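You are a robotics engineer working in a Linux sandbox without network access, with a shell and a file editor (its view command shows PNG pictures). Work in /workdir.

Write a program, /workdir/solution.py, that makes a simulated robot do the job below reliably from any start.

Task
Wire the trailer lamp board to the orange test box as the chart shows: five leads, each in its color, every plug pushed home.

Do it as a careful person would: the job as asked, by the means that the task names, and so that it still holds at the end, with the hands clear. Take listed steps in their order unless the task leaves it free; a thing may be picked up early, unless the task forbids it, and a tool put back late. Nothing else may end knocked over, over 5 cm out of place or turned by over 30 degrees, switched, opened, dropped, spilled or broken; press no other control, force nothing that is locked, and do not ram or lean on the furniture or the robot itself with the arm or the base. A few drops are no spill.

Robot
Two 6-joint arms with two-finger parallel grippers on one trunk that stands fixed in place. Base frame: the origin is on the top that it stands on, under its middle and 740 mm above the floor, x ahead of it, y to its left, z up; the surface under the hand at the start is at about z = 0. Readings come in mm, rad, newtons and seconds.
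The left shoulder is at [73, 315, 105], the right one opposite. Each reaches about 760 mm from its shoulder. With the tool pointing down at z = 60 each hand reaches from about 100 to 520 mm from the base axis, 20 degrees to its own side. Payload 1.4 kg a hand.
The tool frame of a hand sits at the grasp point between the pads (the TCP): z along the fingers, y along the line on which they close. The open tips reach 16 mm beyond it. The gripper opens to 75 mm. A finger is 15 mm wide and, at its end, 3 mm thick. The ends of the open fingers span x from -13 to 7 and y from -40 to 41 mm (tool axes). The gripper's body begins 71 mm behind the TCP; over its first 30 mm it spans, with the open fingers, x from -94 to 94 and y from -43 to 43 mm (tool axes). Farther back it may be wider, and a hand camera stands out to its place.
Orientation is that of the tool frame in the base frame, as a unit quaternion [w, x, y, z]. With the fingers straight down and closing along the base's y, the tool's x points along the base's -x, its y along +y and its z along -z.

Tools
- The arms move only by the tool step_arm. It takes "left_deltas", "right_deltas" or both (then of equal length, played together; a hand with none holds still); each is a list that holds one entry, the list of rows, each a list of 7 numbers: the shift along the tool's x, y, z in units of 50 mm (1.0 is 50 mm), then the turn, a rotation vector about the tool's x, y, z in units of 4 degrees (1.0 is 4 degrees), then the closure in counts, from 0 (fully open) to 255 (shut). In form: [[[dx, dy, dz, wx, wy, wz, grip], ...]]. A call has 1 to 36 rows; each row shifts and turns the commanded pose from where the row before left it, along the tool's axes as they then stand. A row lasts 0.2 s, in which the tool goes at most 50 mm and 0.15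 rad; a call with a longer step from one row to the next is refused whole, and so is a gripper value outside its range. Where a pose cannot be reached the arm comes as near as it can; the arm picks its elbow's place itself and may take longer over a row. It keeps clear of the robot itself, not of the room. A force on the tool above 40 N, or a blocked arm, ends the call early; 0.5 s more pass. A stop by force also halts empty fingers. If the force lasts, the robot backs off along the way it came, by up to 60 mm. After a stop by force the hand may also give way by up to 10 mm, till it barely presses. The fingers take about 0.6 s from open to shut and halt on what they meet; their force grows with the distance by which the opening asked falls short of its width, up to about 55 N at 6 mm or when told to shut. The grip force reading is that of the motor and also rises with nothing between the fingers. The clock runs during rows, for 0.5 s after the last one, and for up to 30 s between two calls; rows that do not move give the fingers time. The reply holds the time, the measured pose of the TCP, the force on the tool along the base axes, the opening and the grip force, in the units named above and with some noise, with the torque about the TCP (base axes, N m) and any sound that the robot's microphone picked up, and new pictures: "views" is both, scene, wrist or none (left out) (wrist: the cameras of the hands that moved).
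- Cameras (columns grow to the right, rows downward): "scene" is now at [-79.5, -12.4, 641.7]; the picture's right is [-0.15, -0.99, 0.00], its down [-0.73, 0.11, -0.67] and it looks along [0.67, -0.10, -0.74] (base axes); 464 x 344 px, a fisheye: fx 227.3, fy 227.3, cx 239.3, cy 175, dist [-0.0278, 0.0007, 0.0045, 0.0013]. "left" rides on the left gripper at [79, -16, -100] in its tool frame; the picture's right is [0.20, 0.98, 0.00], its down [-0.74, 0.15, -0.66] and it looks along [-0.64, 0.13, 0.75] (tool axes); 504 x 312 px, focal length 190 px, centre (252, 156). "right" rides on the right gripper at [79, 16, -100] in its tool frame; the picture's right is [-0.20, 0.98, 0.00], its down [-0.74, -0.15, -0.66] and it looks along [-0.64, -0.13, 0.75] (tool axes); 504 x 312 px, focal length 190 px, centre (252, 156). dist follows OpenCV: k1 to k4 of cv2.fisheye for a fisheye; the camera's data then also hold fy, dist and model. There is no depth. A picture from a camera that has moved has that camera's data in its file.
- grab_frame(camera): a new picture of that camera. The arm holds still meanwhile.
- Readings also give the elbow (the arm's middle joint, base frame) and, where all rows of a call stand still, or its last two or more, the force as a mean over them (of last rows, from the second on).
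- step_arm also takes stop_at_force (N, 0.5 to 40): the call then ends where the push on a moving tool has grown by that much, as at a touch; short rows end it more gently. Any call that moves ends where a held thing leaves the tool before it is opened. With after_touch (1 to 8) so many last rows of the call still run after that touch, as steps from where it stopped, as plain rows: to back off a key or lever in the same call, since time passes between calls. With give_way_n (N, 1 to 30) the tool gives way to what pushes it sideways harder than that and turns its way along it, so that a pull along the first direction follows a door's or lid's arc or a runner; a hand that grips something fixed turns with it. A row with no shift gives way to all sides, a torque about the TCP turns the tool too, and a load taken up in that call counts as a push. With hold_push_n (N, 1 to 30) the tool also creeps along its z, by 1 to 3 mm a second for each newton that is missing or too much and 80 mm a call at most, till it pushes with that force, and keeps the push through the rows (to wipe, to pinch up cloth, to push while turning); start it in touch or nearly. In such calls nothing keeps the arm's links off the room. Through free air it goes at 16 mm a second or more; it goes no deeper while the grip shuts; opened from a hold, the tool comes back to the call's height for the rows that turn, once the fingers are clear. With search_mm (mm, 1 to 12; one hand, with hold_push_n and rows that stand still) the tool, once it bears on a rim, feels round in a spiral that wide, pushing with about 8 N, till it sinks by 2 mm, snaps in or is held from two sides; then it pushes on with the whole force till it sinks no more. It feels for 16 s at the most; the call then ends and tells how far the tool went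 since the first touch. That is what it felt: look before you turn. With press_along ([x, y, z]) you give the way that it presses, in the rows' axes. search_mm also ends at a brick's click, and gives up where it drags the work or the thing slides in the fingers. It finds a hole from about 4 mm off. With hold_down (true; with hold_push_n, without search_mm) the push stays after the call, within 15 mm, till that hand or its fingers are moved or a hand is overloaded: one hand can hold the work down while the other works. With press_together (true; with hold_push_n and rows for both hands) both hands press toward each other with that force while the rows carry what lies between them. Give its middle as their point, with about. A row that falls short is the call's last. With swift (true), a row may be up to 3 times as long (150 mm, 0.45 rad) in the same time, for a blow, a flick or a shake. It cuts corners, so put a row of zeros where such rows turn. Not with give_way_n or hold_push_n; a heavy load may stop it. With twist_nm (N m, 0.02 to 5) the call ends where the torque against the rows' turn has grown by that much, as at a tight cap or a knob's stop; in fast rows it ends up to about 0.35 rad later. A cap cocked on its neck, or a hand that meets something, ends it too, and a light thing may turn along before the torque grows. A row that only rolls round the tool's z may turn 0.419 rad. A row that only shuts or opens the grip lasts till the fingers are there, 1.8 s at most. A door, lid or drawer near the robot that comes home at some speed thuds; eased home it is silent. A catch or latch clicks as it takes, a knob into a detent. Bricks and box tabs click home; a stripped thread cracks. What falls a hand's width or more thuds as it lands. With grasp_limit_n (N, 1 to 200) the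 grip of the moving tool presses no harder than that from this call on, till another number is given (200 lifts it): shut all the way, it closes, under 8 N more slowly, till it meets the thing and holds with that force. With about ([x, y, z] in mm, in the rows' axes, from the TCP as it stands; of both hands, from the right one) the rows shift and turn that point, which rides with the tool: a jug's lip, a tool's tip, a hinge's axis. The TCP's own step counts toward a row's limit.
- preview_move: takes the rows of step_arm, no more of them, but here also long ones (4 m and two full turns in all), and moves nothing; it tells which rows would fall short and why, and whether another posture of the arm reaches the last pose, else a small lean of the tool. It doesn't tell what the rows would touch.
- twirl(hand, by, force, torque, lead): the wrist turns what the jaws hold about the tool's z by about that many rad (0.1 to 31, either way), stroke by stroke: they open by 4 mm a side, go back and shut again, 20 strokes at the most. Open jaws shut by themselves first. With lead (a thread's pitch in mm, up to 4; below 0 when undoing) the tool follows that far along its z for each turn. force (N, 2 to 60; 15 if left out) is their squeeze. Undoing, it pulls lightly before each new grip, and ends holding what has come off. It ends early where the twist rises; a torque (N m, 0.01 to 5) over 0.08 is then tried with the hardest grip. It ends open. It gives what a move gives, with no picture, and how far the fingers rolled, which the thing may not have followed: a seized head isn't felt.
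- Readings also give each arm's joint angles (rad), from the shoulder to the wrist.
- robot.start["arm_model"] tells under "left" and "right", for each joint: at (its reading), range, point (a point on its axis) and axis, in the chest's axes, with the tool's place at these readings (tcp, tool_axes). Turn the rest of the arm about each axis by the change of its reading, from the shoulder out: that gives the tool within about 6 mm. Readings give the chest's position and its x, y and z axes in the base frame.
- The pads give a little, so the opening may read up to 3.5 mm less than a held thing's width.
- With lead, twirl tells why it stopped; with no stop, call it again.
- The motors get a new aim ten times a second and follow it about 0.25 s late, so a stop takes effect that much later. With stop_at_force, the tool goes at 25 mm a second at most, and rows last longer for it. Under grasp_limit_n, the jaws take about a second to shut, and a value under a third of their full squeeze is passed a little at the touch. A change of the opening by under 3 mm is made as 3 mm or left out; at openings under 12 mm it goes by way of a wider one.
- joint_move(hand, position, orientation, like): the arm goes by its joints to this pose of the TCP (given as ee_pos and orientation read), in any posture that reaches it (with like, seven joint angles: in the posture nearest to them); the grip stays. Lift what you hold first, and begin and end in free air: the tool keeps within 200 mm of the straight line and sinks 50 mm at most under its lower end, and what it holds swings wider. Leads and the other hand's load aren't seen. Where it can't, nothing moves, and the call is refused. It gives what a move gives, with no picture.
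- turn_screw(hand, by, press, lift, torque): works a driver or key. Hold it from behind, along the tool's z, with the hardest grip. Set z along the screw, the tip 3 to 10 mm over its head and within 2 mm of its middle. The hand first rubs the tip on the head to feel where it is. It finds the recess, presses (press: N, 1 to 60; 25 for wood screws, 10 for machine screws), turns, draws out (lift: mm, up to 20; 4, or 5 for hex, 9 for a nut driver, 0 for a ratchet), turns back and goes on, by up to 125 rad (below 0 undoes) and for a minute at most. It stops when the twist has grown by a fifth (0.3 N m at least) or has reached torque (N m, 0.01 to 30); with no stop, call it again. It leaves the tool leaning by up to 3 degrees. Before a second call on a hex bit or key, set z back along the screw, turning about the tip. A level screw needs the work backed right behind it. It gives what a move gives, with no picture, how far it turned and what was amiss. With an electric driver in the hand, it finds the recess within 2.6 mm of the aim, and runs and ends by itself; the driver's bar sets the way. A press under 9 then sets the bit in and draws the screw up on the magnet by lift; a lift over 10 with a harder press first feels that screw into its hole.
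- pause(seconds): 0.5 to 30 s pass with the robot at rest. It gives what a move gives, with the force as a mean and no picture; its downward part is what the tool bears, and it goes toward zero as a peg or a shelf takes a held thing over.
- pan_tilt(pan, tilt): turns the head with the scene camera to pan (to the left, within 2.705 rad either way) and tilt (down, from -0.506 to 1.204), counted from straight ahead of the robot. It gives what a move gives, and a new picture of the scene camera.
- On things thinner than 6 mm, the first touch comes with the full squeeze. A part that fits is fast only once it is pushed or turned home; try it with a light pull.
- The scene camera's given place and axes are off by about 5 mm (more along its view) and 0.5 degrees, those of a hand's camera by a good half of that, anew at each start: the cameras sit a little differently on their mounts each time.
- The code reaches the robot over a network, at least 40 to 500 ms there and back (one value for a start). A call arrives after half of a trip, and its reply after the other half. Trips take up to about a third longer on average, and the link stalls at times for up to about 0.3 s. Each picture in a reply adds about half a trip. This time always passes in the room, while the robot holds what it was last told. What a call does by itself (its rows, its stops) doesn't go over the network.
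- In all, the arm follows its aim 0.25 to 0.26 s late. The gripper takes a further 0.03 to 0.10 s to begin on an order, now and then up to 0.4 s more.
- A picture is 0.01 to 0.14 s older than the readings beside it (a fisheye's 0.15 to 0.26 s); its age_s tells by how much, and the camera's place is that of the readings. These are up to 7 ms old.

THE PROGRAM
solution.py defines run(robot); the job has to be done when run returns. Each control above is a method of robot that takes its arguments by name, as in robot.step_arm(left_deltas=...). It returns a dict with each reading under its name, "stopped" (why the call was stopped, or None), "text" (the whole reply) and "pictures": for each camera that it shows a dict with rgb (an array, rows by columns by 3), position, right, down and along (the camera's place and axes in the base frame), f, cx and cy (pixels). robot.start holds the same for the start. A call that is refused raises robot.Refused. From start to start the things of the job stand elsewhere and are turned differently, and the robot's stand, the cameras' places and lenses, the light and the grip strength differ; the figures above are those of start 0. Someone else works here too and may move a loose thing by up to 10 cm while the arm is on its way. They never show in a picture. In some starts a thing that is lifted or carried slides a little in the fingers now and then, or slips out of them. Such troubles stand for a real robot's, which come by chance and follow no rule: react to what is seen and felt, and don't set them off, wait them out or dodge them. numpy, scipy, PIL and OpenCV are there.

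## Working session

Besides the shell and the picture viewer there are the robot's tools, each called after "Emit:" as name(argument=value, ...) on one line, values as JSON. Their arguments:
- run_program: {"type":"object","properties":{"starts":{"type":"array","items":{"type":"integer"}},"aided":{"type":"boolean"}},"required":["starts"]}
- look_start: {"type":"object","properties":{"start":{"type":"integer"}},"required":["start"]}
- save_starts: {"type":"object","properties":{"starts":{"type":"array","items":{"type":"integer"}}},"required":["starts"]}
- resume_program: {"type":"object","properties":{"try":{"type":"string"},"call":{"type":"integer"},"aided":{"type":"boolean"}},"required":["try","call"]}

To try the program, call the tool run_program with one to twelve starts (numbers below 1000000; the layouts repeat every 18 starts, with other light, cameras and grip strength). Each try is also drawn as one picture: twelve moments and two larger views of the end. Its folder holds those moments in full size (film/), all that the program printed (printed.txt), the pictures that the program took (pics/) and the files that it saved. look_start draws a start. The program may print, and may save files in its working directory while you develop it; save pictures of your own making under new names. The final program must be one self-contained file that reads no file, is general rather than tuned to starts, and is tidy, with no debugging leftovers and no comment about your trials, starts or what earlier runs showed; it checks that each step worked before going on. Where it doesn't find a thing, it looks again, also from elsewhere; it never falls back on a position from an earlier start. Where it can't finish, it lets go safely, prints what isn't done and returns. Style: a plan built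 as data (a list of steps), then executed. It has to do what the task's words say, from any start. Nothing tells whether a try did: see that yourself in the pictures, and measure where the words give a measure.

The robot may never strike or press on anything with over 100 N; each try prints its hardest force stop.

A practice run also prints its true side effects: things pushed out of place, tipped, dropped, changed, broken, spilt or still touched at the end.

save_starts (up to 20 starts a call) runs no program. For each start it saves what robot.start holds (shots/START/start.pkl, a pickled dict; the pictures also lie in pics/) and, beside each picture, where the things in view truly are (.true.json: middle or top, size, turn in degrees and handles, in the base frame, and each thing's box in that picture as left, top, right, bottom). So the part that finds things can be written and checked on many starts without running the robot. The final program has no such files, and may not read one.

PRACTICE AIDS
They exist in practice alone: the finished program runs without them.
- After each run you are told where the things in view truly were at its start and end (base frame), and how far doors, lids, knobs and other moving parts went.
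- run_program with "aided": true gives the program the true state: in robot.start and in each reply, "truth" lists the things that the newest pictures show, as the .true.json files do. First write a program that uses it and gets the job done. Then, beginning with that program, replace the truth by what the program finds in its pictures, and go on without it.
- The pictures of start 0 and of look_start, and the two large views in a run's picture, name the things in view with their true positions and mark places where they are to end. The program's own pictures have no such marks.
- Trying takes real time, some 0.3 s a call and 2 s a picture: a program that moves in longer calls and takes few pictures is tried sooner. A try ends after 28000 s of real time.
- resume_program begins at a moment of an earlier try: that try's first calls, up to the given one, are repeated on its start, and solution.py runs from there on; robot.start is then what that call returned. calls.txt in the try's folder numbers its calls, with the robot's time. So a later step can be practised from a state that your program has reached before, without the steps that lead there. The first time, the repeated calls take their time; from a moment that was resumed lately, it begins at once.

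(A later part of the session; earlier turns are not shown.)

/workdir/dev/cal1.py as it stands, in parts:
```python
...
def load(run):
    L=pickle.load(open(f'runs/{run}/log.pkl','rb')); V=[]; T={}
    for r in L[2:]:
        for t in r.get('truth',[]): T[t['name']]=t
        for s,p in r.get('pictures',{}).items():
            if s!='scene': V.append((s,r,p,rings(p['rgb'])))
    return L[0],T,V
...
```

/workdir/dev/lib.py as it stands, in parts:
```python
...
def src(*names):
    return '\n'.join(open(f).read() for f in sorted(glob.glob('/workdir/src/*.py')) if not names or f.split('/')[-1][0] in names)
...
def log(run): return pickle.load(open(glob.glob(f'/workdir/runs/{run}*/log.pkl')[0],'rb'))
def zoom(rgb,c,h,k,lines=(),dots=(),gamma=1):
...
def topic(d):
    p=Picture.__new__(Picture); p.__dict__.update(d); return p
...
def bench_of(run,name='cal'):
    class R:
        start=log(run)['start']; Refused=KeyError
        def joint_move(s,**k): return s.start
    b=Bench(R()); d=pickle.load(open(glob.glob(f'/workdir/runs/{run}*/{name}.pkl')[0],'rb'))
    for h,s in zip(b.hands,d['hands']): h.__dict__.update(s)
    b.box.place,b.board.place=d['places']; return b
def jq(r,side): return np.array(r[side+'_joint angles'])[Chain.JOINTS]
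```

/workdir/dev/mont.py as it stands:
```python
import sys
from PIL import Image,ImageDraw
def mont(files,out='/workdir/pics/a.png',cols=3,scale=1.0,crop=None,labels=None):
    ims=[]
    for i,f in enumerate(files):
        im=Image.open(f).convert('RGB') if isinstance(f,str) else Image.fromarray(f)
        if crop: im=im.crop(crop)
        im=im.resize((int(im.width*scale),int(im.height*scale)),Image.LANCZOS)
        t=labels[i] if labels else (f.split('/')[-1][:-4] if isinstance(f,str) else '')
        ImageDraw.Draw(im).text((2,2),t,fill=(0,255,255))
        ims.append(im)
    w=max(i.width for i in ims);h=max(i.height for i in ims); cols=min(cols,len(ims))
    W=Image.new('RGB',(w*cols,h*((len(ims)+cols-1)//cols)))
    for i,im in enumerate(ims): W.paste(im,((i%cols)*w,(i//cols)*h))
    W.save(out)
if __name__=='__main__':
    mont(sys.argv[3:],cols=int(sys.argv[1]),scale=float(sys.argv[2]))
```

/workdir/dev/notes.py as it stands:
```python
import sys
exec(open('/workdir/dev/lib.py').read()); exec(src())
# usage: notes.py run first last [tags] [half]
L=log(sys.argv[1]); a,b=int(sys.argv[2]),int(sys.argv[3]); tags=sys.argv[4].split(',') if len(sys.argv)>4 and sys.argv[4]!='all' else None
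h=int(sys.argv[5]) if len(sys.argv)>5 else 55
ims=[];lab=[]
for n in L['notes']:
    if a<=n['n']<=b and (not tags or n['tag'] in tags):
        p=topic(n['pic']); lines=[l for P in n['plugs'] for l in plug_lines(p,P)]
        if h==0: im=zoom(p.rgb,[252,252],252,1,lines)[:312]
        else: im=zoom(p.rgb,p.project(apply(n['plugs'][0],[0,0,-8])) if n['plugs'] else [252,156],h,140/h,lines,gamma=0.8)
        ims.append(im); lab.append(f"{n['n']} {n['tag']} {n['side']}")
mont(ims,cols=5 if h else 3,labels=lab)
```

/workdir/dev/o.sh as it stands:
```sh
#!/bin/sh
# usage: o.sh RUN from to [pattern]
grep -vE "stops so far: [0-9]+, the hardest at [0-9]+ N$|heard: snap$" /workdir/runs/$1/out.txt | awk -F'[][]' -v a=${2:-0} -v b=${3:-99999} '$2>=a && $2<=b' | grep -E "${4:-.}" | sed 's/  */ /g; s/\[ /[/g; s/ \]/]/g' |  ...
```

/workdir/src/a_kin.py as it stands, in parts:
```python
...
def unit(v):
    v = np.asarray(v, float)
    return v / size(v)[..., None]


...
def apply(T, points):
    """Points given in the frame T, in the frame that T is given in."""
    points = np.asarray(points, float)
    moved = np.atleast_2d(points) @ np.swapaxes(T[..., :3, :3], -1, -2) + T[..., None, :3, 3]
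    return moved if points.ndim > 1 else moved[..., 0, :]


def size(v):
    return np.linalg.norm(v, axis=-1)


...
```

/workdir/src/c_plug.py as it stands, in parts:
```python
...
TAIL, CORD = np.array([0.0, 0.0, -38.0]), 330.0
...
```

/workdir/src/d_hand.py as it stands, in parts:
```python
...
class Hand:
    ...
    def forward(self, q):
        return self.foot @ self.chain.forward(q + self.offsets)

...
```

```bash
cd /workdir && cat > dev/tr.py <<'EOF'
exec(open('/workdir/dev/lib.py').read())
# usage: tr.py run   prints when the box or the board moved
L=log(sys.argv[1]); last={}
for n,r in enumerate(L['log']):
    for t in r.get('truth') or []:
        if 'box' in t['name'] or 'board' in t['name']:
            v=np.r_[t['centre'],t['yaw']]
            if t['name'] not in last or np.abs(v-last[t['name']][1]).max()>1.5:
                print(n+1,'(before:',last.get(t['name'],[0])[0],')',t['name'],v,t.get('tilt')); last[t['name']]=[n+1,v]
            last[t['name']][0]=n+1
EOF
for s in 5 1 3; do echo == $s; python dev/tr.py 024_start$s | head -20; done; W=200 dev/o.sh 024_start5 781 835
```

```text
== 5
1 (before: 0 ) trailer lamp board [360. 240.  46. -90.] 0
1 (before: 0 ) five way test box [220. 240.  24. -90.] 0
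1071 (before: 998 ) five way test box [234. 296.  24. -77.] 0
1074 (before: 1073 ) five way test box [227. 340.  24. -73.] 0
1079 (before: 1078 ) five way test box [226. 342.  24. -73.] 0
1091 (before: 1090 ) five way test box [226. 344.  24. -73.] 0
== 1
1 (before: 0 ) trailer lamp board [415. 142.  46. -89.] 0
4 (before: 0 ) five way test box [270. 140.  24. -90.] 0
734 (before: 733 ) trailer lamp board [414. 147.  46. -89.] 0
== 3
1 (before: 0 ) trailer lamp board [410. 140.  46. -90.] 0
4 (before: 0 ) five way test box [265. 144.  24. -89.] 0
[781] STEP blue ('back', 'pin', 0) insert 1960
[781] insertion cost 2.0 turn 20.0 outward -43.0 100
[781] waiting -2.7 [300. -134. 140.] [221. 239. 230.]
[784] peek top [228. 138. 169.] lean 25.0 [([295, -103, 124], 102), ([226, 138, 161], 1)]
[785] socket [0.7 0.7] 0.86 0
[787] socket [0.8 0.2] 0.83 0
[789] socket [-0.2 -0.9] 0.83 0
[792] settle [5.8 5.1 1.] 
[794] sunk 2.1 aside [0. 5.] miss [1.9 -4.7] 0.69 [-0.1 -2.1 8.9]
[796] settle [6.6 0.7] 
[798] sunk 4.7 aside [-0. 0.] miss [3.7 0.5] 0.64 [-0.2 2.9 2.4]
[803] settle [2.2 2.1 2.7 1.4 0.6] 
[805] sunk 6.5 aside [0. 0.] miss [5. 0.6] 0.61 [2. -2.4 6.]
[806] pushed 8 [0. 0.] True [0.1 0.9 -16.2] [-1.6 2.1 16.2]
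[807] eased [0.1 0.3 -15.5]
[810] truth [([296.0, -102.0, 125.0], 103), ([232.0, 140.0, 61.0], 0)]
[811] STEP blue (None, 'pin', 1) hand_over 2072
[811] meet 115 cost [0.7 0.7 1.2 0.9] [177. 64. 175.] roll 42.0 pin [-0.2 -1. -0.3] giver [-0.2 0.7 -0.7] taker [0. -0.8 -0.6]
[816] seen 0.74 [-2.6 -0.6 0.9] [2.1 -3. -0.]
[818] seen 0.71 [-2.3 -0.1 0.3] [1. -1.9 0.]
[820] settle [1.2 0.8] 
[821] closed 12.1
[824] hold left score 0.61 off [-0. 0.6 -0.6] angle [24.6 25.2] 12.1
[825] STEP blue ('back', None, 1) insert 2103
[825] insertion cost 4.8 turn -35.0 outward 2.0 100
[827] peek top [307. 288. 151.] lean 23.0 [([305, 284, 141], 10), ([233, 142, 61], 8)]
[828] socket [3. 3.] 1.0 1
[830] socket [0.1 1.3] 1.0 0
[832] socket [-0.2 0.] 0.81 0
```

```bash
cd /workdir && W=120 dev/o.sh 024_start5 833 1075 "sunk|pushed|peek|socket|TROUBLE|STEP|eased" | head -60; python dev/notes.py 024_start5 826 880 hover,touch 45
```

```text
[841] sunk 0.2 aside [0. 5.] miss [6.4 -1.] 0.19 [-8.8 -7.3 13.8]
[850] sunk 2.7 aside [0. 0.] miss [3.8 9.4] 0.36 [-4.1 -2.6 15.1]
[859] sunk 2.8 aside [-0. -0.] miss [6.1 10.5] 0.42 [-3.9 -5.4 15.3]
[868] sunk 2.9 aside [-0. -0.] miss [5.9 11.2] 0.44 [-5.4 -4.9 15.2]
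[877] sunk 2.6 aside [0. 0.] miss [5.7 11.2] 0.42 [-6.3 -7. 15.2]
[886] sunk 3.0 aside [0.4 -0.1] miss [4.2 9.5] 0.39 [-3.4 -5.4 14.9]
[895] sunk 2.6 aside [0.2 0.2] miss [6. 10.8] 0.47 [-4.4 -4.3 17.2]
[904] sunk 2.5 aside [0.7 0.7] miss [6.9 11.3] 0.42 [-3.9 -7.3 15.]
[913] sunk 2.7 aside [2.1 0.5] miss [6. 10.8] 0.5 [-4.6 -3.4 14.9]
[922] sunk 2.8 aside [-1.8 -1.2] miss [5.3 7.8] 0.33 [-3.8 -7.7 16.1]
[931] sunk 2.8 aside [2.2 0.9] miss [6.1 10.4] 0.5 [-6.5 -2.6 12.8]
[940] sunk 2.6 aside [-0.2 -0.4] miss [6.3 9.3] 0.39 [-3.1 -6.3 16.]
[949] sunk 2.8 aside [4.7 -0.6] miss [-0.5 6.2] 0.36 [-4.3 -2.4 15.2]
[958] sunk 2.7 aside [3.1 -0.2] miss [4.5 9.9] 0.42 [-5.8 -4.2 13.8]
[967] sunk 3.2 aside [-2.6 -0.6] miss [5.3 11.5] 0.39 [-3.9 -5.9 15.2]
[976] sunk 2.8 aside [0.1 -0.6] miss [2.5 7.2] 0.33 [-3.6 -3.3 13.8]
[985] sunk 3.4 aside [-4. 0.2] miss [6.1 10.1] 0.42 [-3.4 -7.5 15.1]
[987] TROUBLE the blue plug doesn't go home in the lamp board
[992] STEP blue ('back', None, 1) insert 2444
[994] peek top [311. 292. 153.] lean 22.0 [([309, 286, 144], 18), ([236, 144, 62], 9)]
[995] socket [1.9 4.7] 1.0 1
[997] socket [0.4 -0.8] 1.0 0
[999] socket [1.3 -0.6] 0.44 0
[1008] sunk 1.3 aside [0. 5.] miss [0.9 -7.9] 0.06 [-4.7 -7.6 15.7]
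[1017] sunk 3.1 aside [-0. -0.] miss [4.8 12.] 0.33 [-4.7 -3.7 15.7]
[1026] sunk 3.6 aside [0. 0.] miss [7.6 11.1] 0.39 [-3.3 -6.9 15.3]
[1035] sunk 3.7 aside [0. -0.] miss [6.3 11.2] 0.47 [-2.8 -6.2 15.5]
[1044] sunk 4.1 aside [-0. 0.] miss [6.4 11.4] 0.39 [-2.2 -4.9 15.4]
[1053] sunk 4.8 aside [0.4 -0.2] miss [3.7 4.4] 0.33 [-2.4 -2.3 15.6]
[1054] pushed 8 [0. 0.] False [0.7 -2.1 -5.3] [-3.1 0.9 18.5]
[1055] pushed 14 [0. 0.] False [6.7 -6.6 -21.2] [-1.5 -4.5 21.1]
[1056] pushed 14 [0. 3.] False [5.3 -6.6 -20.5] [-0.1 -1.2 15.]
[1057] pushed 14 [-0. -3.] False [8.2 -8.9 -18.9] [2.1 -3.5 17.1]
[1058] pushed 14 [3. 0.] False [5.6 -5.8 -19.3] [0.6 -1.9 11.3]
[1059] pushed 14 [-3. 0.] False [3.8 -9.1 -20.] [0.3 -4.2 15.8]
[1060] pushed 14 [0. 6.] False [3.4 -5.4 -20.2] [-0.2 -1.8 16.7]
[1061] pushed 14 [-0. -6.] False [8.4 -9.7 -18.6] [0.5 -4.1 17.2]
[1062] pushed 14 [6. 0.] False [5.2 -4.5 -19.9] [0.1 -3. 12.9]
[1063] pushed 14 [-6. 0.] False [2.8 -10.3 -18.9] [0.8 -1.1 15.9]
[1064] eased [-3.2 -3.8 -10.7]
[1065] TROUBLE the blue plug doesn't go home in the lamp board
[1070] STEP blue ('back', None, 1) drop_left 2631
[1074] STEP blue (None, None, 1) take_loose_end 2654
```

View /workdir/pics/a.png

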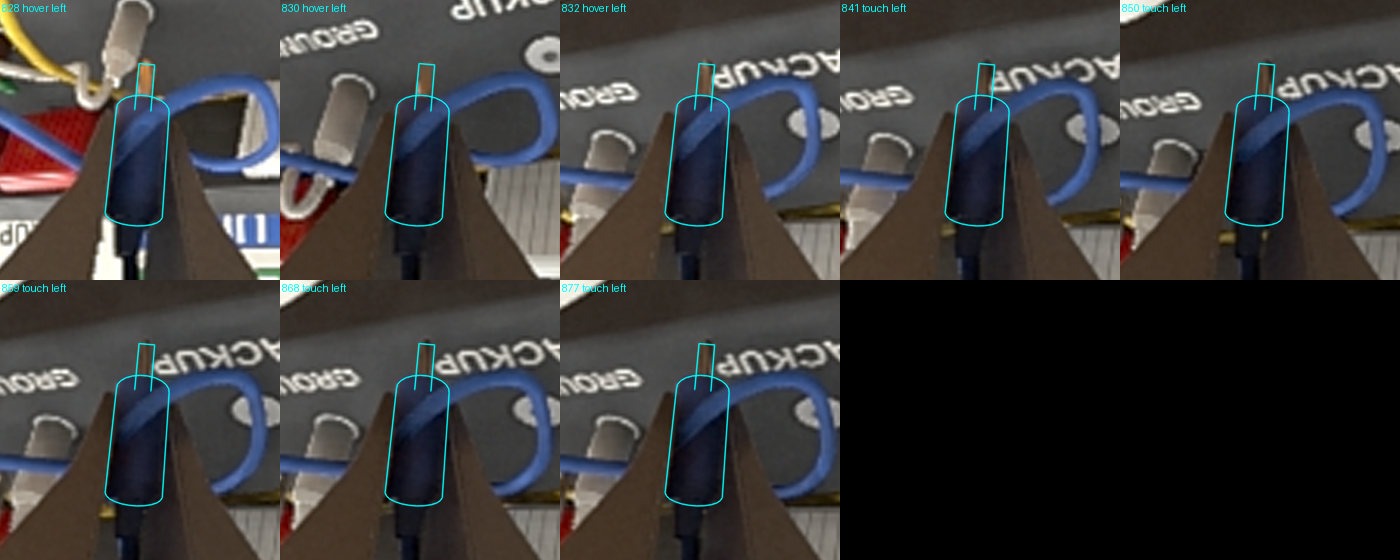

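```bash
cd /workdir && cat > dev/pe.py <<'EOF'
exec(open('/workdir/dev/lib.py').read()); exec(src())
# usage: pe.py run first last : scene peeks and whole wrist pictures in call order
L=log(sys.argv[1]); a,b=int(sys.argv[2]),int(sys.argv[3]); skip=sys.argv[4].split(',') if len(sys.argv)>4 else []
items=[(n,t,im) for n,t,im in L.get('peeks',[])]+[(n['n'],n['tag']+' '+n['side'],n['pic']['rgb']) for n in L['notes']]
items=sorted([i for i in items if a<=i[0]<=b and i[1].split()[0] not in skip],key=lambda i:i[0])[:9]
def fit(im):
    o=np.zeros((344,504,3),np.uint8); o[:im.shape[0],:im.shape[1]]=im; return o
mont([fit(i[2]) for i in items],cols=3,labels=[f'{i[0]} {i[1]}' for i in items])
EOF
python dev/pe.py 024_start5 806 831
```

```text
(no output)
```

View /workdir/pics/a.png

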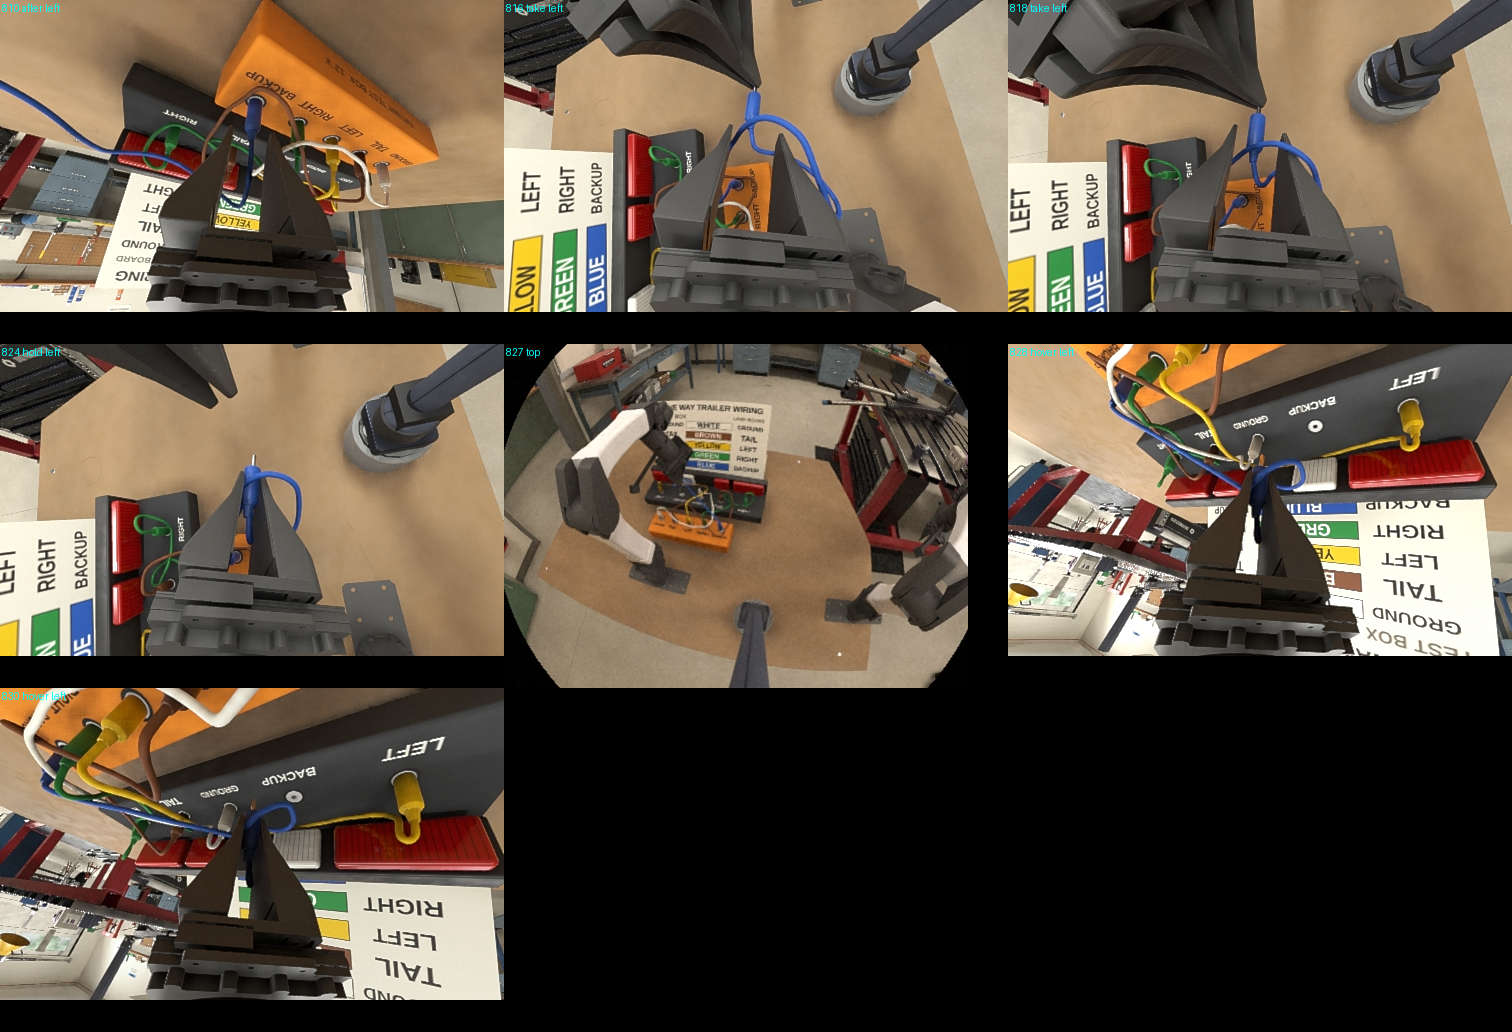

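```bash
cd /workdir && python - <<'EOF'
import json,glob
for s in (3,):
    for f in glob.glob(f'shots/{s}/pics/*scene.true.json'):
        d=json.load(open(f)); d=d if isinstance(d,list) else d.get('things',d)
        print([(t['name'],t['centre'],t['yaw']) for t in d if 'plug' not in t['name']])
EOF
W=260 dev/o.sh 024_start3 0 92 | head -20; for s in 0 1 2 4 5; do grep -h "out of reach, appr" runs/024_start$s/out.txt | sed 's/.*robot: step_arm//; s/hand out of reach, approached as far as the arm can//' | cut -c1-210; done | head -24
```

```text
[51] [[0.3, 0.7, -0.5, -1.3, -0.6, -2.0, -3.2, 0.8, -0.1, 0.3, -0.7, -0.0, -0.2, 0.0], [0.1, 0.6, 0.4, 0.2, 1.2, -1.4, 3.2, -0.8, 2.6, -0.6, -0.7, -0.1, 0.1, 0.0]] play 0.06
[51] [[0.3, 0.7, -0.2, -1.5, -0.6, -2.0, -3.3, 0.7, 0.9, 0.2, -0.7, -0.0, -0.0, -0.0], [0.2, 0.7, 0.5, 0.1, 1.2, -1.4, 3.3, -0.7, 2.5, -0.5, -0.8, 0.0, 0.1, -0.0]] play 0.07
[51] rings [10, 10, 10, 10, 10, 9, 8, 10, 7, 5, 10, 10, 9, 6, 10, 10, 6, 5, 5, 5] miss 0.31 3.8 box [279.4 143. 0.1] board [394.3 137.7 -0.4] table [array([22., -26.], dtype=float32), array([22., nan], dtype=float32)]
[64] survey {'white': (0.81, [311.0, 547.0]), 'yellow': (0.7, [362.0, 453.0]), 'blue': (0.68, [388.0, 531.0])}
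[64] STEP white (None, None, 0) take_lead 139
[67] found white views 1 costs [7.5 8. 134.4 136.5]
[67] pick white left sleeve [283.2 569.7 6.5] [-0.9 -0.5] angle 90.0 tilt 0.0
[70] seen 0.8 [0. 0. 2.1]
[72] seen 0.62 [0. -0.2 -1.1]
[73] crowd [1. 1.2 1.2 1.4] [0. -0. 0.]
[74] settle [1.1] 
[75] down rise 4.0 miss [1.3 -0.8 -2.6]
[76] closed 11.8
[77] STEP white ('sleeve', None, 0) take_other_end 179
[79] peek hoisted [291. 576. 518.] lean 88.0 [([288, 585, 508], 4), ([336, 612, 156], 1)]
[79] laying 3.1 [317. -117.] 143.0
[83] peek high [313. -118. 515.] lean 95.0 [([315, -126, 507], 3), ([336, -133, 150], 7)]
[86] peek low [119. 37. 78.] lean 1.0 [([116, 43, 66], 91), ([398, -79, 6], 90)]
[92] costs []
[92] TROUBLE no white plug is seen where it can be taken
 right : row 3 (row 3: the arm would meet the robot's body; short by 3.0 mm and 0.0 rad)
 right : row 1 (row 1: the arm would meet the robot's body; short by 10.0 mm and 0.017 rad)
 left : row 33 (row 33: the arm would meet the robot's body; short by 7.0 mm and 0.035 rad)
 right : row 33 (row 33: the arm would meet the robot's body; short by 5.0 mm and 0.087 rad)
 left : row 1 (row 1: the arm would meet the robot's body; short by 10.0 mm and 0.017 rad)
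 left : row 34 (row 34: the arm would meet the robot's body; short by 8.0 mm and 0.017 rad)
 left : row 1 (row 1: the arm would meet the robot's body; short by 6.0 mm and 0.0 rad)
 right : row 19 (row 19: the arm would meet the robot's body; short by 5.0 mm and 0.052 rad)
 right : row 33 (row 33: the arm would meet the robot's body; short by 5.0 mm and 0.105 rad)
 right : row 1 (row 1: the arm would meet the robot's body; short by 3.0 mm and 0.0 rad)
 right : row 5 (row 5: joint 4 at its end (1 is at the shoulder); short by 4.0 mm and 0.0 rad)
 left : row 1 (row 1: the arm would meet the other arm; short by 5.0 mm and 0.017 rad)
 left : row 1 (row 1: the arm would meet the other arm; short by 19.0 mm and 0.122 rad)
 left : row 1 (row 1: the arm would meet the other arm; short by 25.0 mm and 0.122 rad)
 left : row 1 (row 1: the arm would meet the other arm; short by 30.0 mm and 0.122 rad)
 right : row 3 (row 3: the arm would meet the robot's body; short by 3.0 mm and 0.0 rad)Traceback (most recent call last):
  File "<stdin>", line 5, in <module>
KeyError: 'yaw'
```

```bash
cd /workdir && W=330 dev/o.sh 024_start0 880 893; W=330 dev/o.sh 024_start4 454 467;  W=330 dev/o.sh 024_start1 783 794;  W=200 dev/o.sh 024_start1 686 736 "pick|found|down|closed|seen|TROUBLE|peek"
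```

```text
[880] sunk 2.5 aside [-0. 0.] miss [1.1 -2.5] 0.94 [-1.2 3.9 7.9]
[883] settle [2.7 1.7 0.5] 
[885] sunk 7.0 aside [0. 0.] miss [5.4 0.5] 0.94 [-0.8 1.3 6.6]
[886] pushed 8 [0. 0.] False [-0.2 0. -13.] [0.3 -3.1 14.]
[887] robot: step_arm stopped in row 7 (left hand): the force on the tool passed its limit at 40 N (the readings are from after the stop); the commanded pose is now the measured one
[888] TROUBLE the left arm was stopped: stopped in row 7 (left hand): the force on the tool passed its limit at 40 N (the readings are from after the stop); the commanded pose is now the measured one
[890] STEP blue ('back', 'pin', 0) insert 2136
[890] insertion cost 3.0 turn 0.0 outward -64.0 100
[890] waiting -2.9 [313. -282. 146.] [202. 216. 201.]
[892] robot: step_arm heard: pop
[893] peek top [228. -59. 158.] lean 25.0 [([301, -266, 121], 125), ([229, -62, 148], 2)]
[455] sunk 8.5 aside [-0. -0.] miss [8.3 1.3] 0.86 [-2.2 2.3 9.7]
[456] pushed 8 [0. 0.] False [0.1 0.9 -10.1] [0.1 -2. 15.5]
[457] pushed 14 [0. 0.] False [-3. 3.1 -18.4] [-7.1 4. 28.]
[458] pushed 14 [0. 3.] False [-2.7 3. -17.2] [-7.4 2.5 24.8]
[459] robot: step_arm stopped in row 10 (left hand): the force on the tool passed its limit at 40 N (the readings are from after the stop); the commanded pose is now the measured one
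[460] TROUBLE the left arm was stopped: stopped in row 10 (left hand): the force on the tool passed its limit at 40 N (the readings are from after the stop); the commanded pose is now the measured one
[465] STEP white ('back', None, 1) insert 980
[465] insertion cost 4.3 turn -5.0 outward -32.0 100
[466] robot: step_arm heard: pop
[467] peek top [387. 95. 161.] lean 25.0 [([389, 92, 152], 2)]
[783] found blue views 2 costs [10.5]
[783] pick blue right pin [426.9 -95.2 6.5] [1. 0.] angle -80.0 tilt 20.0
[786] seen 0.66 [0. 1.2 0.1]
[788] seen 0.63 [0. 1. -0.7]
[789] crowd [0.8 1. 0.8 0.8] [-0. 0. 0.]
[790] settle [1.1] 
[791] down rise 1.3 miss [-2.5 0.5 0.3]
[792] robot: step_arm stopped in row 1 (right hand): the force on the tool passed its limit at 40 N (the readings are from after the stop); the commanded pose is now the measured one
[793] closed 3.0
[794] STEP blue ('back', 'pin', 0) insert 2004
[794] insertion cost 2.1 turn 25.0 outward -50.0 100
[794] waiting -0.7 [360. -111. 120.] [238. 167. 145.]
[688] peek hoisted [144. 15. 522.] lean 80.0 [([143, 14, 510], 22), ([158, -42, 140], 1)]
[691] peek high [296. -118. 513.] lean 95.0 [([300, -123, 502], 7), ([340, -166, 140], 4)]
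[694] peek low [70. 9. 81.] lean 2.0 [([73, 18, 70], 102), ([403, -90, 7], 90)]
[698] found blue views 2 costs [16.2 18.5]
[698] pick blue right pin [411.9 -92.8 6.5] [1. 0.3] angle -70.0 tilt 23.0
[701] seen 0.6 [-0. 2. 1.1]
[703] seen 0.57 [0. 1.5 -2.4]
[712] down rise 26.3 miss [-25.8 5.1 1.2]
[720] down rise 23.3 miss [-22.4 6.2 4.7]
[728] down rise 19.3 miss [-18.3 7.2 7.]
[731] closed 0.0
[731] TROUBLE the right hand missed the blue plug
```

```bash
cd /workdir && python - <<'EOF'
exec(open('/workdir/dev/lib.py').read())
for run,a,b in (('024_start4',448,467),('024_start0',880,893)):
    L=log(run)['log']
    for n in range(a,b):
        r=L[n-1]; h=[l for l in r['text'].split('\n') if 'heard' in l]
        t=[(t['centre'],t['tilt']) for t in r.get('truth') or [] if t['name']==('white' if '4' in run[-1] else 'blue')+' bullet plug']
        print(n,r['call'],h,np.round(r['left_ee_pos']),np.round(r['left_ft_force']),t)
for s in range(18):
    d=json.load(open(glob.glob(f'shots/{s}/pics/*scene.true.json')[0])); d=d if isinstance(d,list) else d.get('things',d)
    print(s,[(t['name'][-5:],t['centre'],t.get('yaw')) for t in d if 'box' in t['name'] or 'board' in t['name']])
EOF
```

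```text
448 step_arm [] [387. 104.  68.] [ 1. -2. 10.] [([390.0, 95.0, 65.0], 5)]
449 step_arm [] [390. 103.  68.] [-5.  3.  0.] [([393.0, 94.0, 65.0], 5)]
450 step_arm [] [391.  97.  70.] [ 1. -1. -0.] [([394.0, 88.0, 66.0], 5)]
451 step_arm [] [392.  97.  70.] [ 1. -2. -0.] [([395.0, 89.0, 66.0], 5)]
452 step_arm [] [391.  98.  70.] [ 2. -2. -1.] [([394.0, 89.0, 66.0], 5)]
453 step_arm [] [391.  98.  71.] [ 2. -1.  0.] [([394.0, 89.0, 68.0], 5)]
454 step_arm [] [389.  98.  60.] [-1.  0.  8.] [([394.0, 90.0, 58.0], 5)]
455 step_arm [] [389.  98.  60.] [-2.  2. 10.] [([394.0, 90.0, 58.0], 5)]
456 step_arm [] [390.  99.  59.] [ 0. -2. 16.] [([393.0, 90.0, 57.0], 4)]
457 step_arm [] [387. 102.  51.] [-7.  4. 28.] [([393.0, 90.0, 55.0], 4)]
458 step_arm [] [389. 100.  53.] [-7.  2. 25.] [([394.0, 90.0, 55.0], 5)]
459 step_arm ['heard: snap'] [389.  99.  54.] [-0. -1.  2.] [([393.0, 90.0, 51.0], 2)]
460 joint_move [] [389.  98.  54.] [ 1.  0. -0.] [([393.0, 90.0, 51.0], 2)]
461 step_arm [] [389.  98.  54.] [ 1. -0.  1.] [([393.0, 90.0, 51.0], 2)]
462 step_arm [] [389.  98.  54.] [1. 1. 0.] [([393.0, 90.0, 51.0], 2)]
463 step_arm [] [389.  98.  54.] [ 1.  0. -1.] [([393.0, 90.0, 51.0], 2)]
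464 step_arm [] [389.  98.  54.] [ 1. -1.  1.] [([393.0, 90.0, 51.0], 2)]
465 step_arm [] [389.  98.  54.] [-0. -1.  0.] [([393.0, 90.0, 51.0], 2)]
466 step_arm ['heard: pop'] [386. 101. 156.] [ 0. -1. -1.] [([389.0, 92.0, 152.0], 2)]
880 step_arm [] [228. -59.  84.] [-1.  4.  8.] [([236.0, -213.0, 54.0], 123), ([230.0, -58.0, 74.0], 1)]
881 step_arm [] [232. -60.  88.] [-3.  2. -1.] [([236.0, -213.0, 54.0], 123), ([232.0, -60.0, 77.0], 1)]
882 step_arm [] [233. -63.  89.] [-1.  2. -0.] [([236.0, -213.0, 54.0], 123), ([233.0, -63.0, 77.0], 0)]
883 step_arm [] [232. -62.  89.] [-1.  3. -1.] [([236.0, -213.0, 54.0], 123), ([232.0, -62.0, 77.0], 1)]
884 step_arm [] [230. -61.  80.] [1. 2. 7.] [([236.0, -213.0, 54.0], 123), ([232.0, -60.0, 69.0], 1)]
885 step_arm [] [230. -61.  80.] [-1.  1.  7.] [([236.0, -213.0, 54.0], 123), ([232.0, -60.0, 69.0], 1)]
886 step_arm [] [231. -60.  74.] [ 0. -3. 14.] [([236.0, -213.0, 54.0], 123), ([232.0, -60.0, 64.0], 1)]
887 step_arm ['heard: snap'] [232. -60.  71.] [-2. -0.  0.] [([236.0, -213.0, 54.0], 123), ([232.0, -60.0, 60.0], 0)]
888 joint_move [] [231. -61.  72.] [ 0. -2.  0.] [([236.0, -213.0, 54.0], 123), ([232.0, -60.0, 60.0], 0)]
889 step_arm [] [231. -61.  72.] [1. 0. 1.] [([236.0, -213.0, 54.0], 123), ([232.0, -60.0, 60.0], 0)]
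890 step_arm [] [231. -61.  72.] [ 0. -0.  1.] [([236.0, -213.0, 54.0], 123), ([232.0, -60.0, 60.0], 0)]
891 step_arm [] [231. -61.  72.] [0. 0. 1.] [([301.0, -265.0, 120.0], 125), ([232.0, -60.0, 60.0], 0)]
892 step_arm ['heard: pop'] [228. -62. 160.] [ 0.  2. -3.] [([301.0, -266.0, 121.0], 125), ([229.0, -62.0, 148.0], 2)]
0 [('board', [368.0, 38.0, 46.0], -89.0), ('t box', [220.0, 40.0, 24.0], -90.0)]
1 [('board', [415.0, 142.0, 46.0], -89.0)]
2 [('board', [410.0, 140.0, 46.0], -90.0), ('t box', [257.0, 140.0, 24.0], -90.0)]
3 [('board', [410.0, 140.0, 46.0], -90.0)]
4 [('board', [410.0, 90.0, 46.0], -90.0), ('t box', [270.0, 90.0, 24.0], -90.0)]
5 [('board', [360.0, 240.0, 46.0], -90.0), ('t box', [220.0, 240.0, 24.0], -90.0)]
6 [('board', [415.0, 131.0, 46.0], -91.0), ('t box', [270.0, 140.0, 24.0], -90.0)]
7 [('board', [360.0, 40.0, 46.0], -90.0), ('t box', [220.0, 40.0, 24.0], -90.0)]
8 [('board', [410.0, 140.0, 46.0], -90.0)]
9 [('board', [419.0, 141.0, 46.0], -91.0)]
10 [('t box', [270.0, 240.0, 24.0], -90.0)]
11 [('board', [413.0, 98.0, 46.0], -90.0), ('t box', [270.0, 90.0, 24.0], -90.0)]
12 [('board', [409.0, 138.0, 46.0], -90.0)]
13 [('board', [410.0, 90.0, 46.0], -90.0), ('t box', [270.0, 90.0, 24.0], -90.0)]
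14 [('board', [364.0, 97.0, 46.0], -89.0), ('t box', [220.0, 90.0, 24.0], -90.0)]
15 [('t box', [270.0, 140.0, 24.0], -90.0)]
16 [('board', [410.0, 240.0, 46.0], -90.0), ('t box', [270.0, 240.0, 24.0], -90.0)]
17 []
```

```bash
cd /workdir && cat runs/024_start3/printed.txt | head; ls runs/024_start3 runs/024_start3/film; head -8 runs/024_start3/calls.txt | cut -c1-200; python - <<'EOF'
exec(open('/workdir/dev/lib.py').read())
L=log('024_start3')
print([(t['name'],t['centre']) for t in L['start']['truth'] if 'plug' not in t['name']])
print(L['start']['left_ee_pos'],L['start']['right_ee_pos'])
for n,r in enumerate(L['log']):
    b=[(t['centre'],t['yaw']) for t in r.get('truth') or [] if 'box' in t['name']]
    if b and n%12==3: print(n,b)
for f in glob.glob('shots/3/pics/*.true.json'):
    d=json.load(open(f)); d=d if isinstance(d,list) else d.get('things',d)
    print(f,[(t['name'][-5:],t['centre'],t.get('yaw')) for t in d if 'box' in t['name'] or 'board' in t['name']])
EOF
```

```text
solution.py:249: RuntimeWarning: invalid value encountered in log
  logs = np.log(np.asarray(rgb, np.float32) + 4)
white lead: no white plug is seen where it can be taken
white lead: no white plug is seen where it can be taken
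runs/024_start3:
cal.pkl
calls.txt
film
film.png
log.pkl
out.txt
pics
printed.txt
s116.pkl
s120.pkl
s64.pkl
s77.pkl
s97.pkl
solution.py

runs/024_start3/film:
00_0s.png
01_16s.png
02_37s.png
03_57s.png
04_84s.png
05_112s.png
06_147s.png
07_175s.png
08_201s.png
09_235s.png
10_273s.png
11_325s.png
1 0.9 s joint_move
2 1.9 s joint_move
3 6.1 s step_arm
4 8.7 s step_arm
5 11.5 s step_arm
6 14.4 s step_arm
7 16.0 s pan_tilt
8 17.4 s pause
[('white test lead', [407.0, 621.0, 2.0]), ('brown test lead', [608.0, -166.0, 2.0]), ('yellow test lead', [478.0, 419.0, 2.0]), ('green test lead', [579.0, -403.0, -17.0]), ('blue test lead', [507.0, 522.0, 2.0]), ('trailer lamp board', [410.0, 140.0, 46.0])]
[200.1, 625.1, 108.8] [397.2, -295.2, 122.0]
3 [([265.0, 144.0, 24.0], -89.0)]
15 [([265.0, 144.0, 24.0], -89.0)]
27 [([265.0, 144.0, 24.0], -89.0)]
39 [([265.0, 144.0, 24.0], -89.0)]
51 [([265.0, 144.0, 24.0], -89.0)]
63 [([265.0, 144.0, 24.0], -89.0)]
75 [([265.0, 144.0, 24.0], -89.0)]
87 [([265.0, 144.0, 24.0], -89.0)]
111 [([265.0, 144.0, 24.0], -89.0)]
123 [([265.0, 144.0, 24.0], -89.0)]
shots/3/pics/000_scene.true.json [('board', [410.0, 140.0, 46.0], -90.0)]
shots/3/pics/000_right.true.json [('board', [410.0, 140.0, 46.0], -90.0)]
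shots/3/pics/000_left.true.json [('board', [410.0, 140.0, 46.0], -90.0)]
```

```bash
cd /workdir && cat > dev/tw.py <<'EOF'
import re
exec(open('/workdir/dev/lib.py').read()); exec(src())
def twist(A,B):
    a,b=apply(A,TAIL),apply(B,TAIL); s=np.linspace(0,1,40)[:,None]; k=130
    P=[a,a-k*A[:3,2]-[0,0,20],b-k*B[:3,2]-[0,0,20],b]
    t=unit((1-s)**2*(P[1]-P[0])+2*s*(1-s)*(P[2]-P[1])+s**2*(P[3]-P[2])); t[0]=-A[:3,2]; t[-1]=B[:3,2]
    v=A[:3,0]
    for u,w in zip(t,t[1:]): v=v-(v@w)/(1+u@w)*(u+w)
    return np.arctan2(v@B[:3,1],v@B[:3,0])
ims=[];lab=[]
for run in sys.argv[1:]:
    L=log(run); txt=open(f'/workdir/runs/{run}/out.txt').read()
    steps=[(int(m[0]),m[1],m[2],m[3]) for m in re.findall(r'\[(\d+)\] STEP (\w+) \((.*?)\) (\w+)',txt)]
    for i,(n,c,st,act) in enumerate(steps):
        if st=="'back', 'pin', 0" and steps[i+1][3]=='hand_over':
            b=bench_of(run,f's{n}'); tw=[]; n1,n2=steps[i+1][0],steps[i+2][0]
            takes=[x for x in L['notes'] if n1<x['n']<n2 and x['tag']=='take']
            prev=None; frozen=None
            for k in range(n-2,takes[0]['n']):
                q=np.array([jq(L['log'][k],s) for s in ('left','right')])
                if frozen is None and L['log'][k]['left_opening']>20: frozen=prev[0]
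                if frozen is not None: q[0]=frozen
                for x in (np.linspace(prev,q,12) if prev is not None else [q]):
                    A,B=b.left.forward(x[0])@b.left.hold,b.right.forward(x[1])@b.right.hold
                    tw.append(twist(A,B))
                prev=q
            tw=np.degrees(np.unwrap(tw)); d=size(apply(A,TAIL)-apply(B,TAIL))
            p=topic(takes[0]['pic']); ims.append(zoom(p.rgb,[265,150],110,1.25)); lab.append(f'{run[-1]} {c} tw {tw[-1]-tw[0]:.0f} d {d:.0f}')
print(np.degrees(b.left.chain.limits).round().T)
mont(ims,cols=6,labels=lab)
EOF
python dev/tw.py 024_start0 024_start1 024_start2 024_start4 024_start5
```

```text
Traceback (most recent call last):
  File "/workdir/dev/tw.py", line 20, in <module>
    q=np.array([jq(L['log'][k],s) for s in ('left','right')])
                ~~^^^^^^^^^^^^^^^
  File "<string>", line 40, in jq
KeyError: 'left_joint angles'
```

View /workdir/pics/a.png

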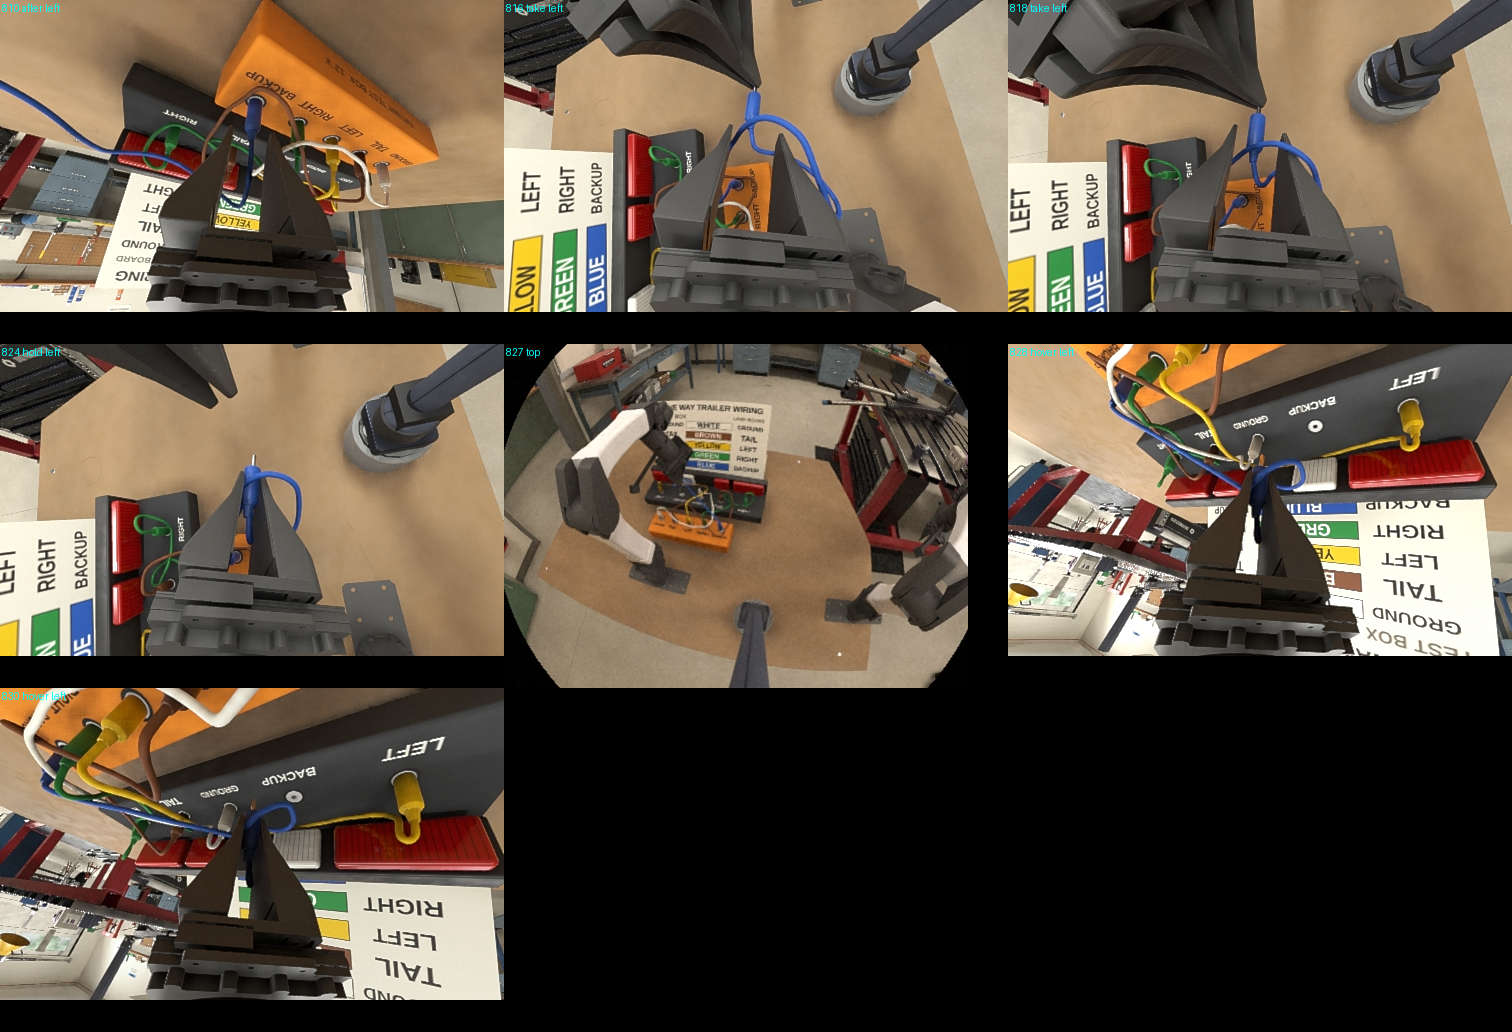

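```bash
cd /workdir && sed -i "s/^                q=np.array(\[jq/                if 'left_joint angles' not in L['log'][k]: continue\n                q=np.array([jq/" dev/tw.py && python dev/tw.py 024_start0 024_start1 024_start2 024_start4 024_start5
```

```text
[[-148.  -88.    2.  -88.    2. -118.]
 [ 173.  118.  175.   88.  178.  118.]]
```

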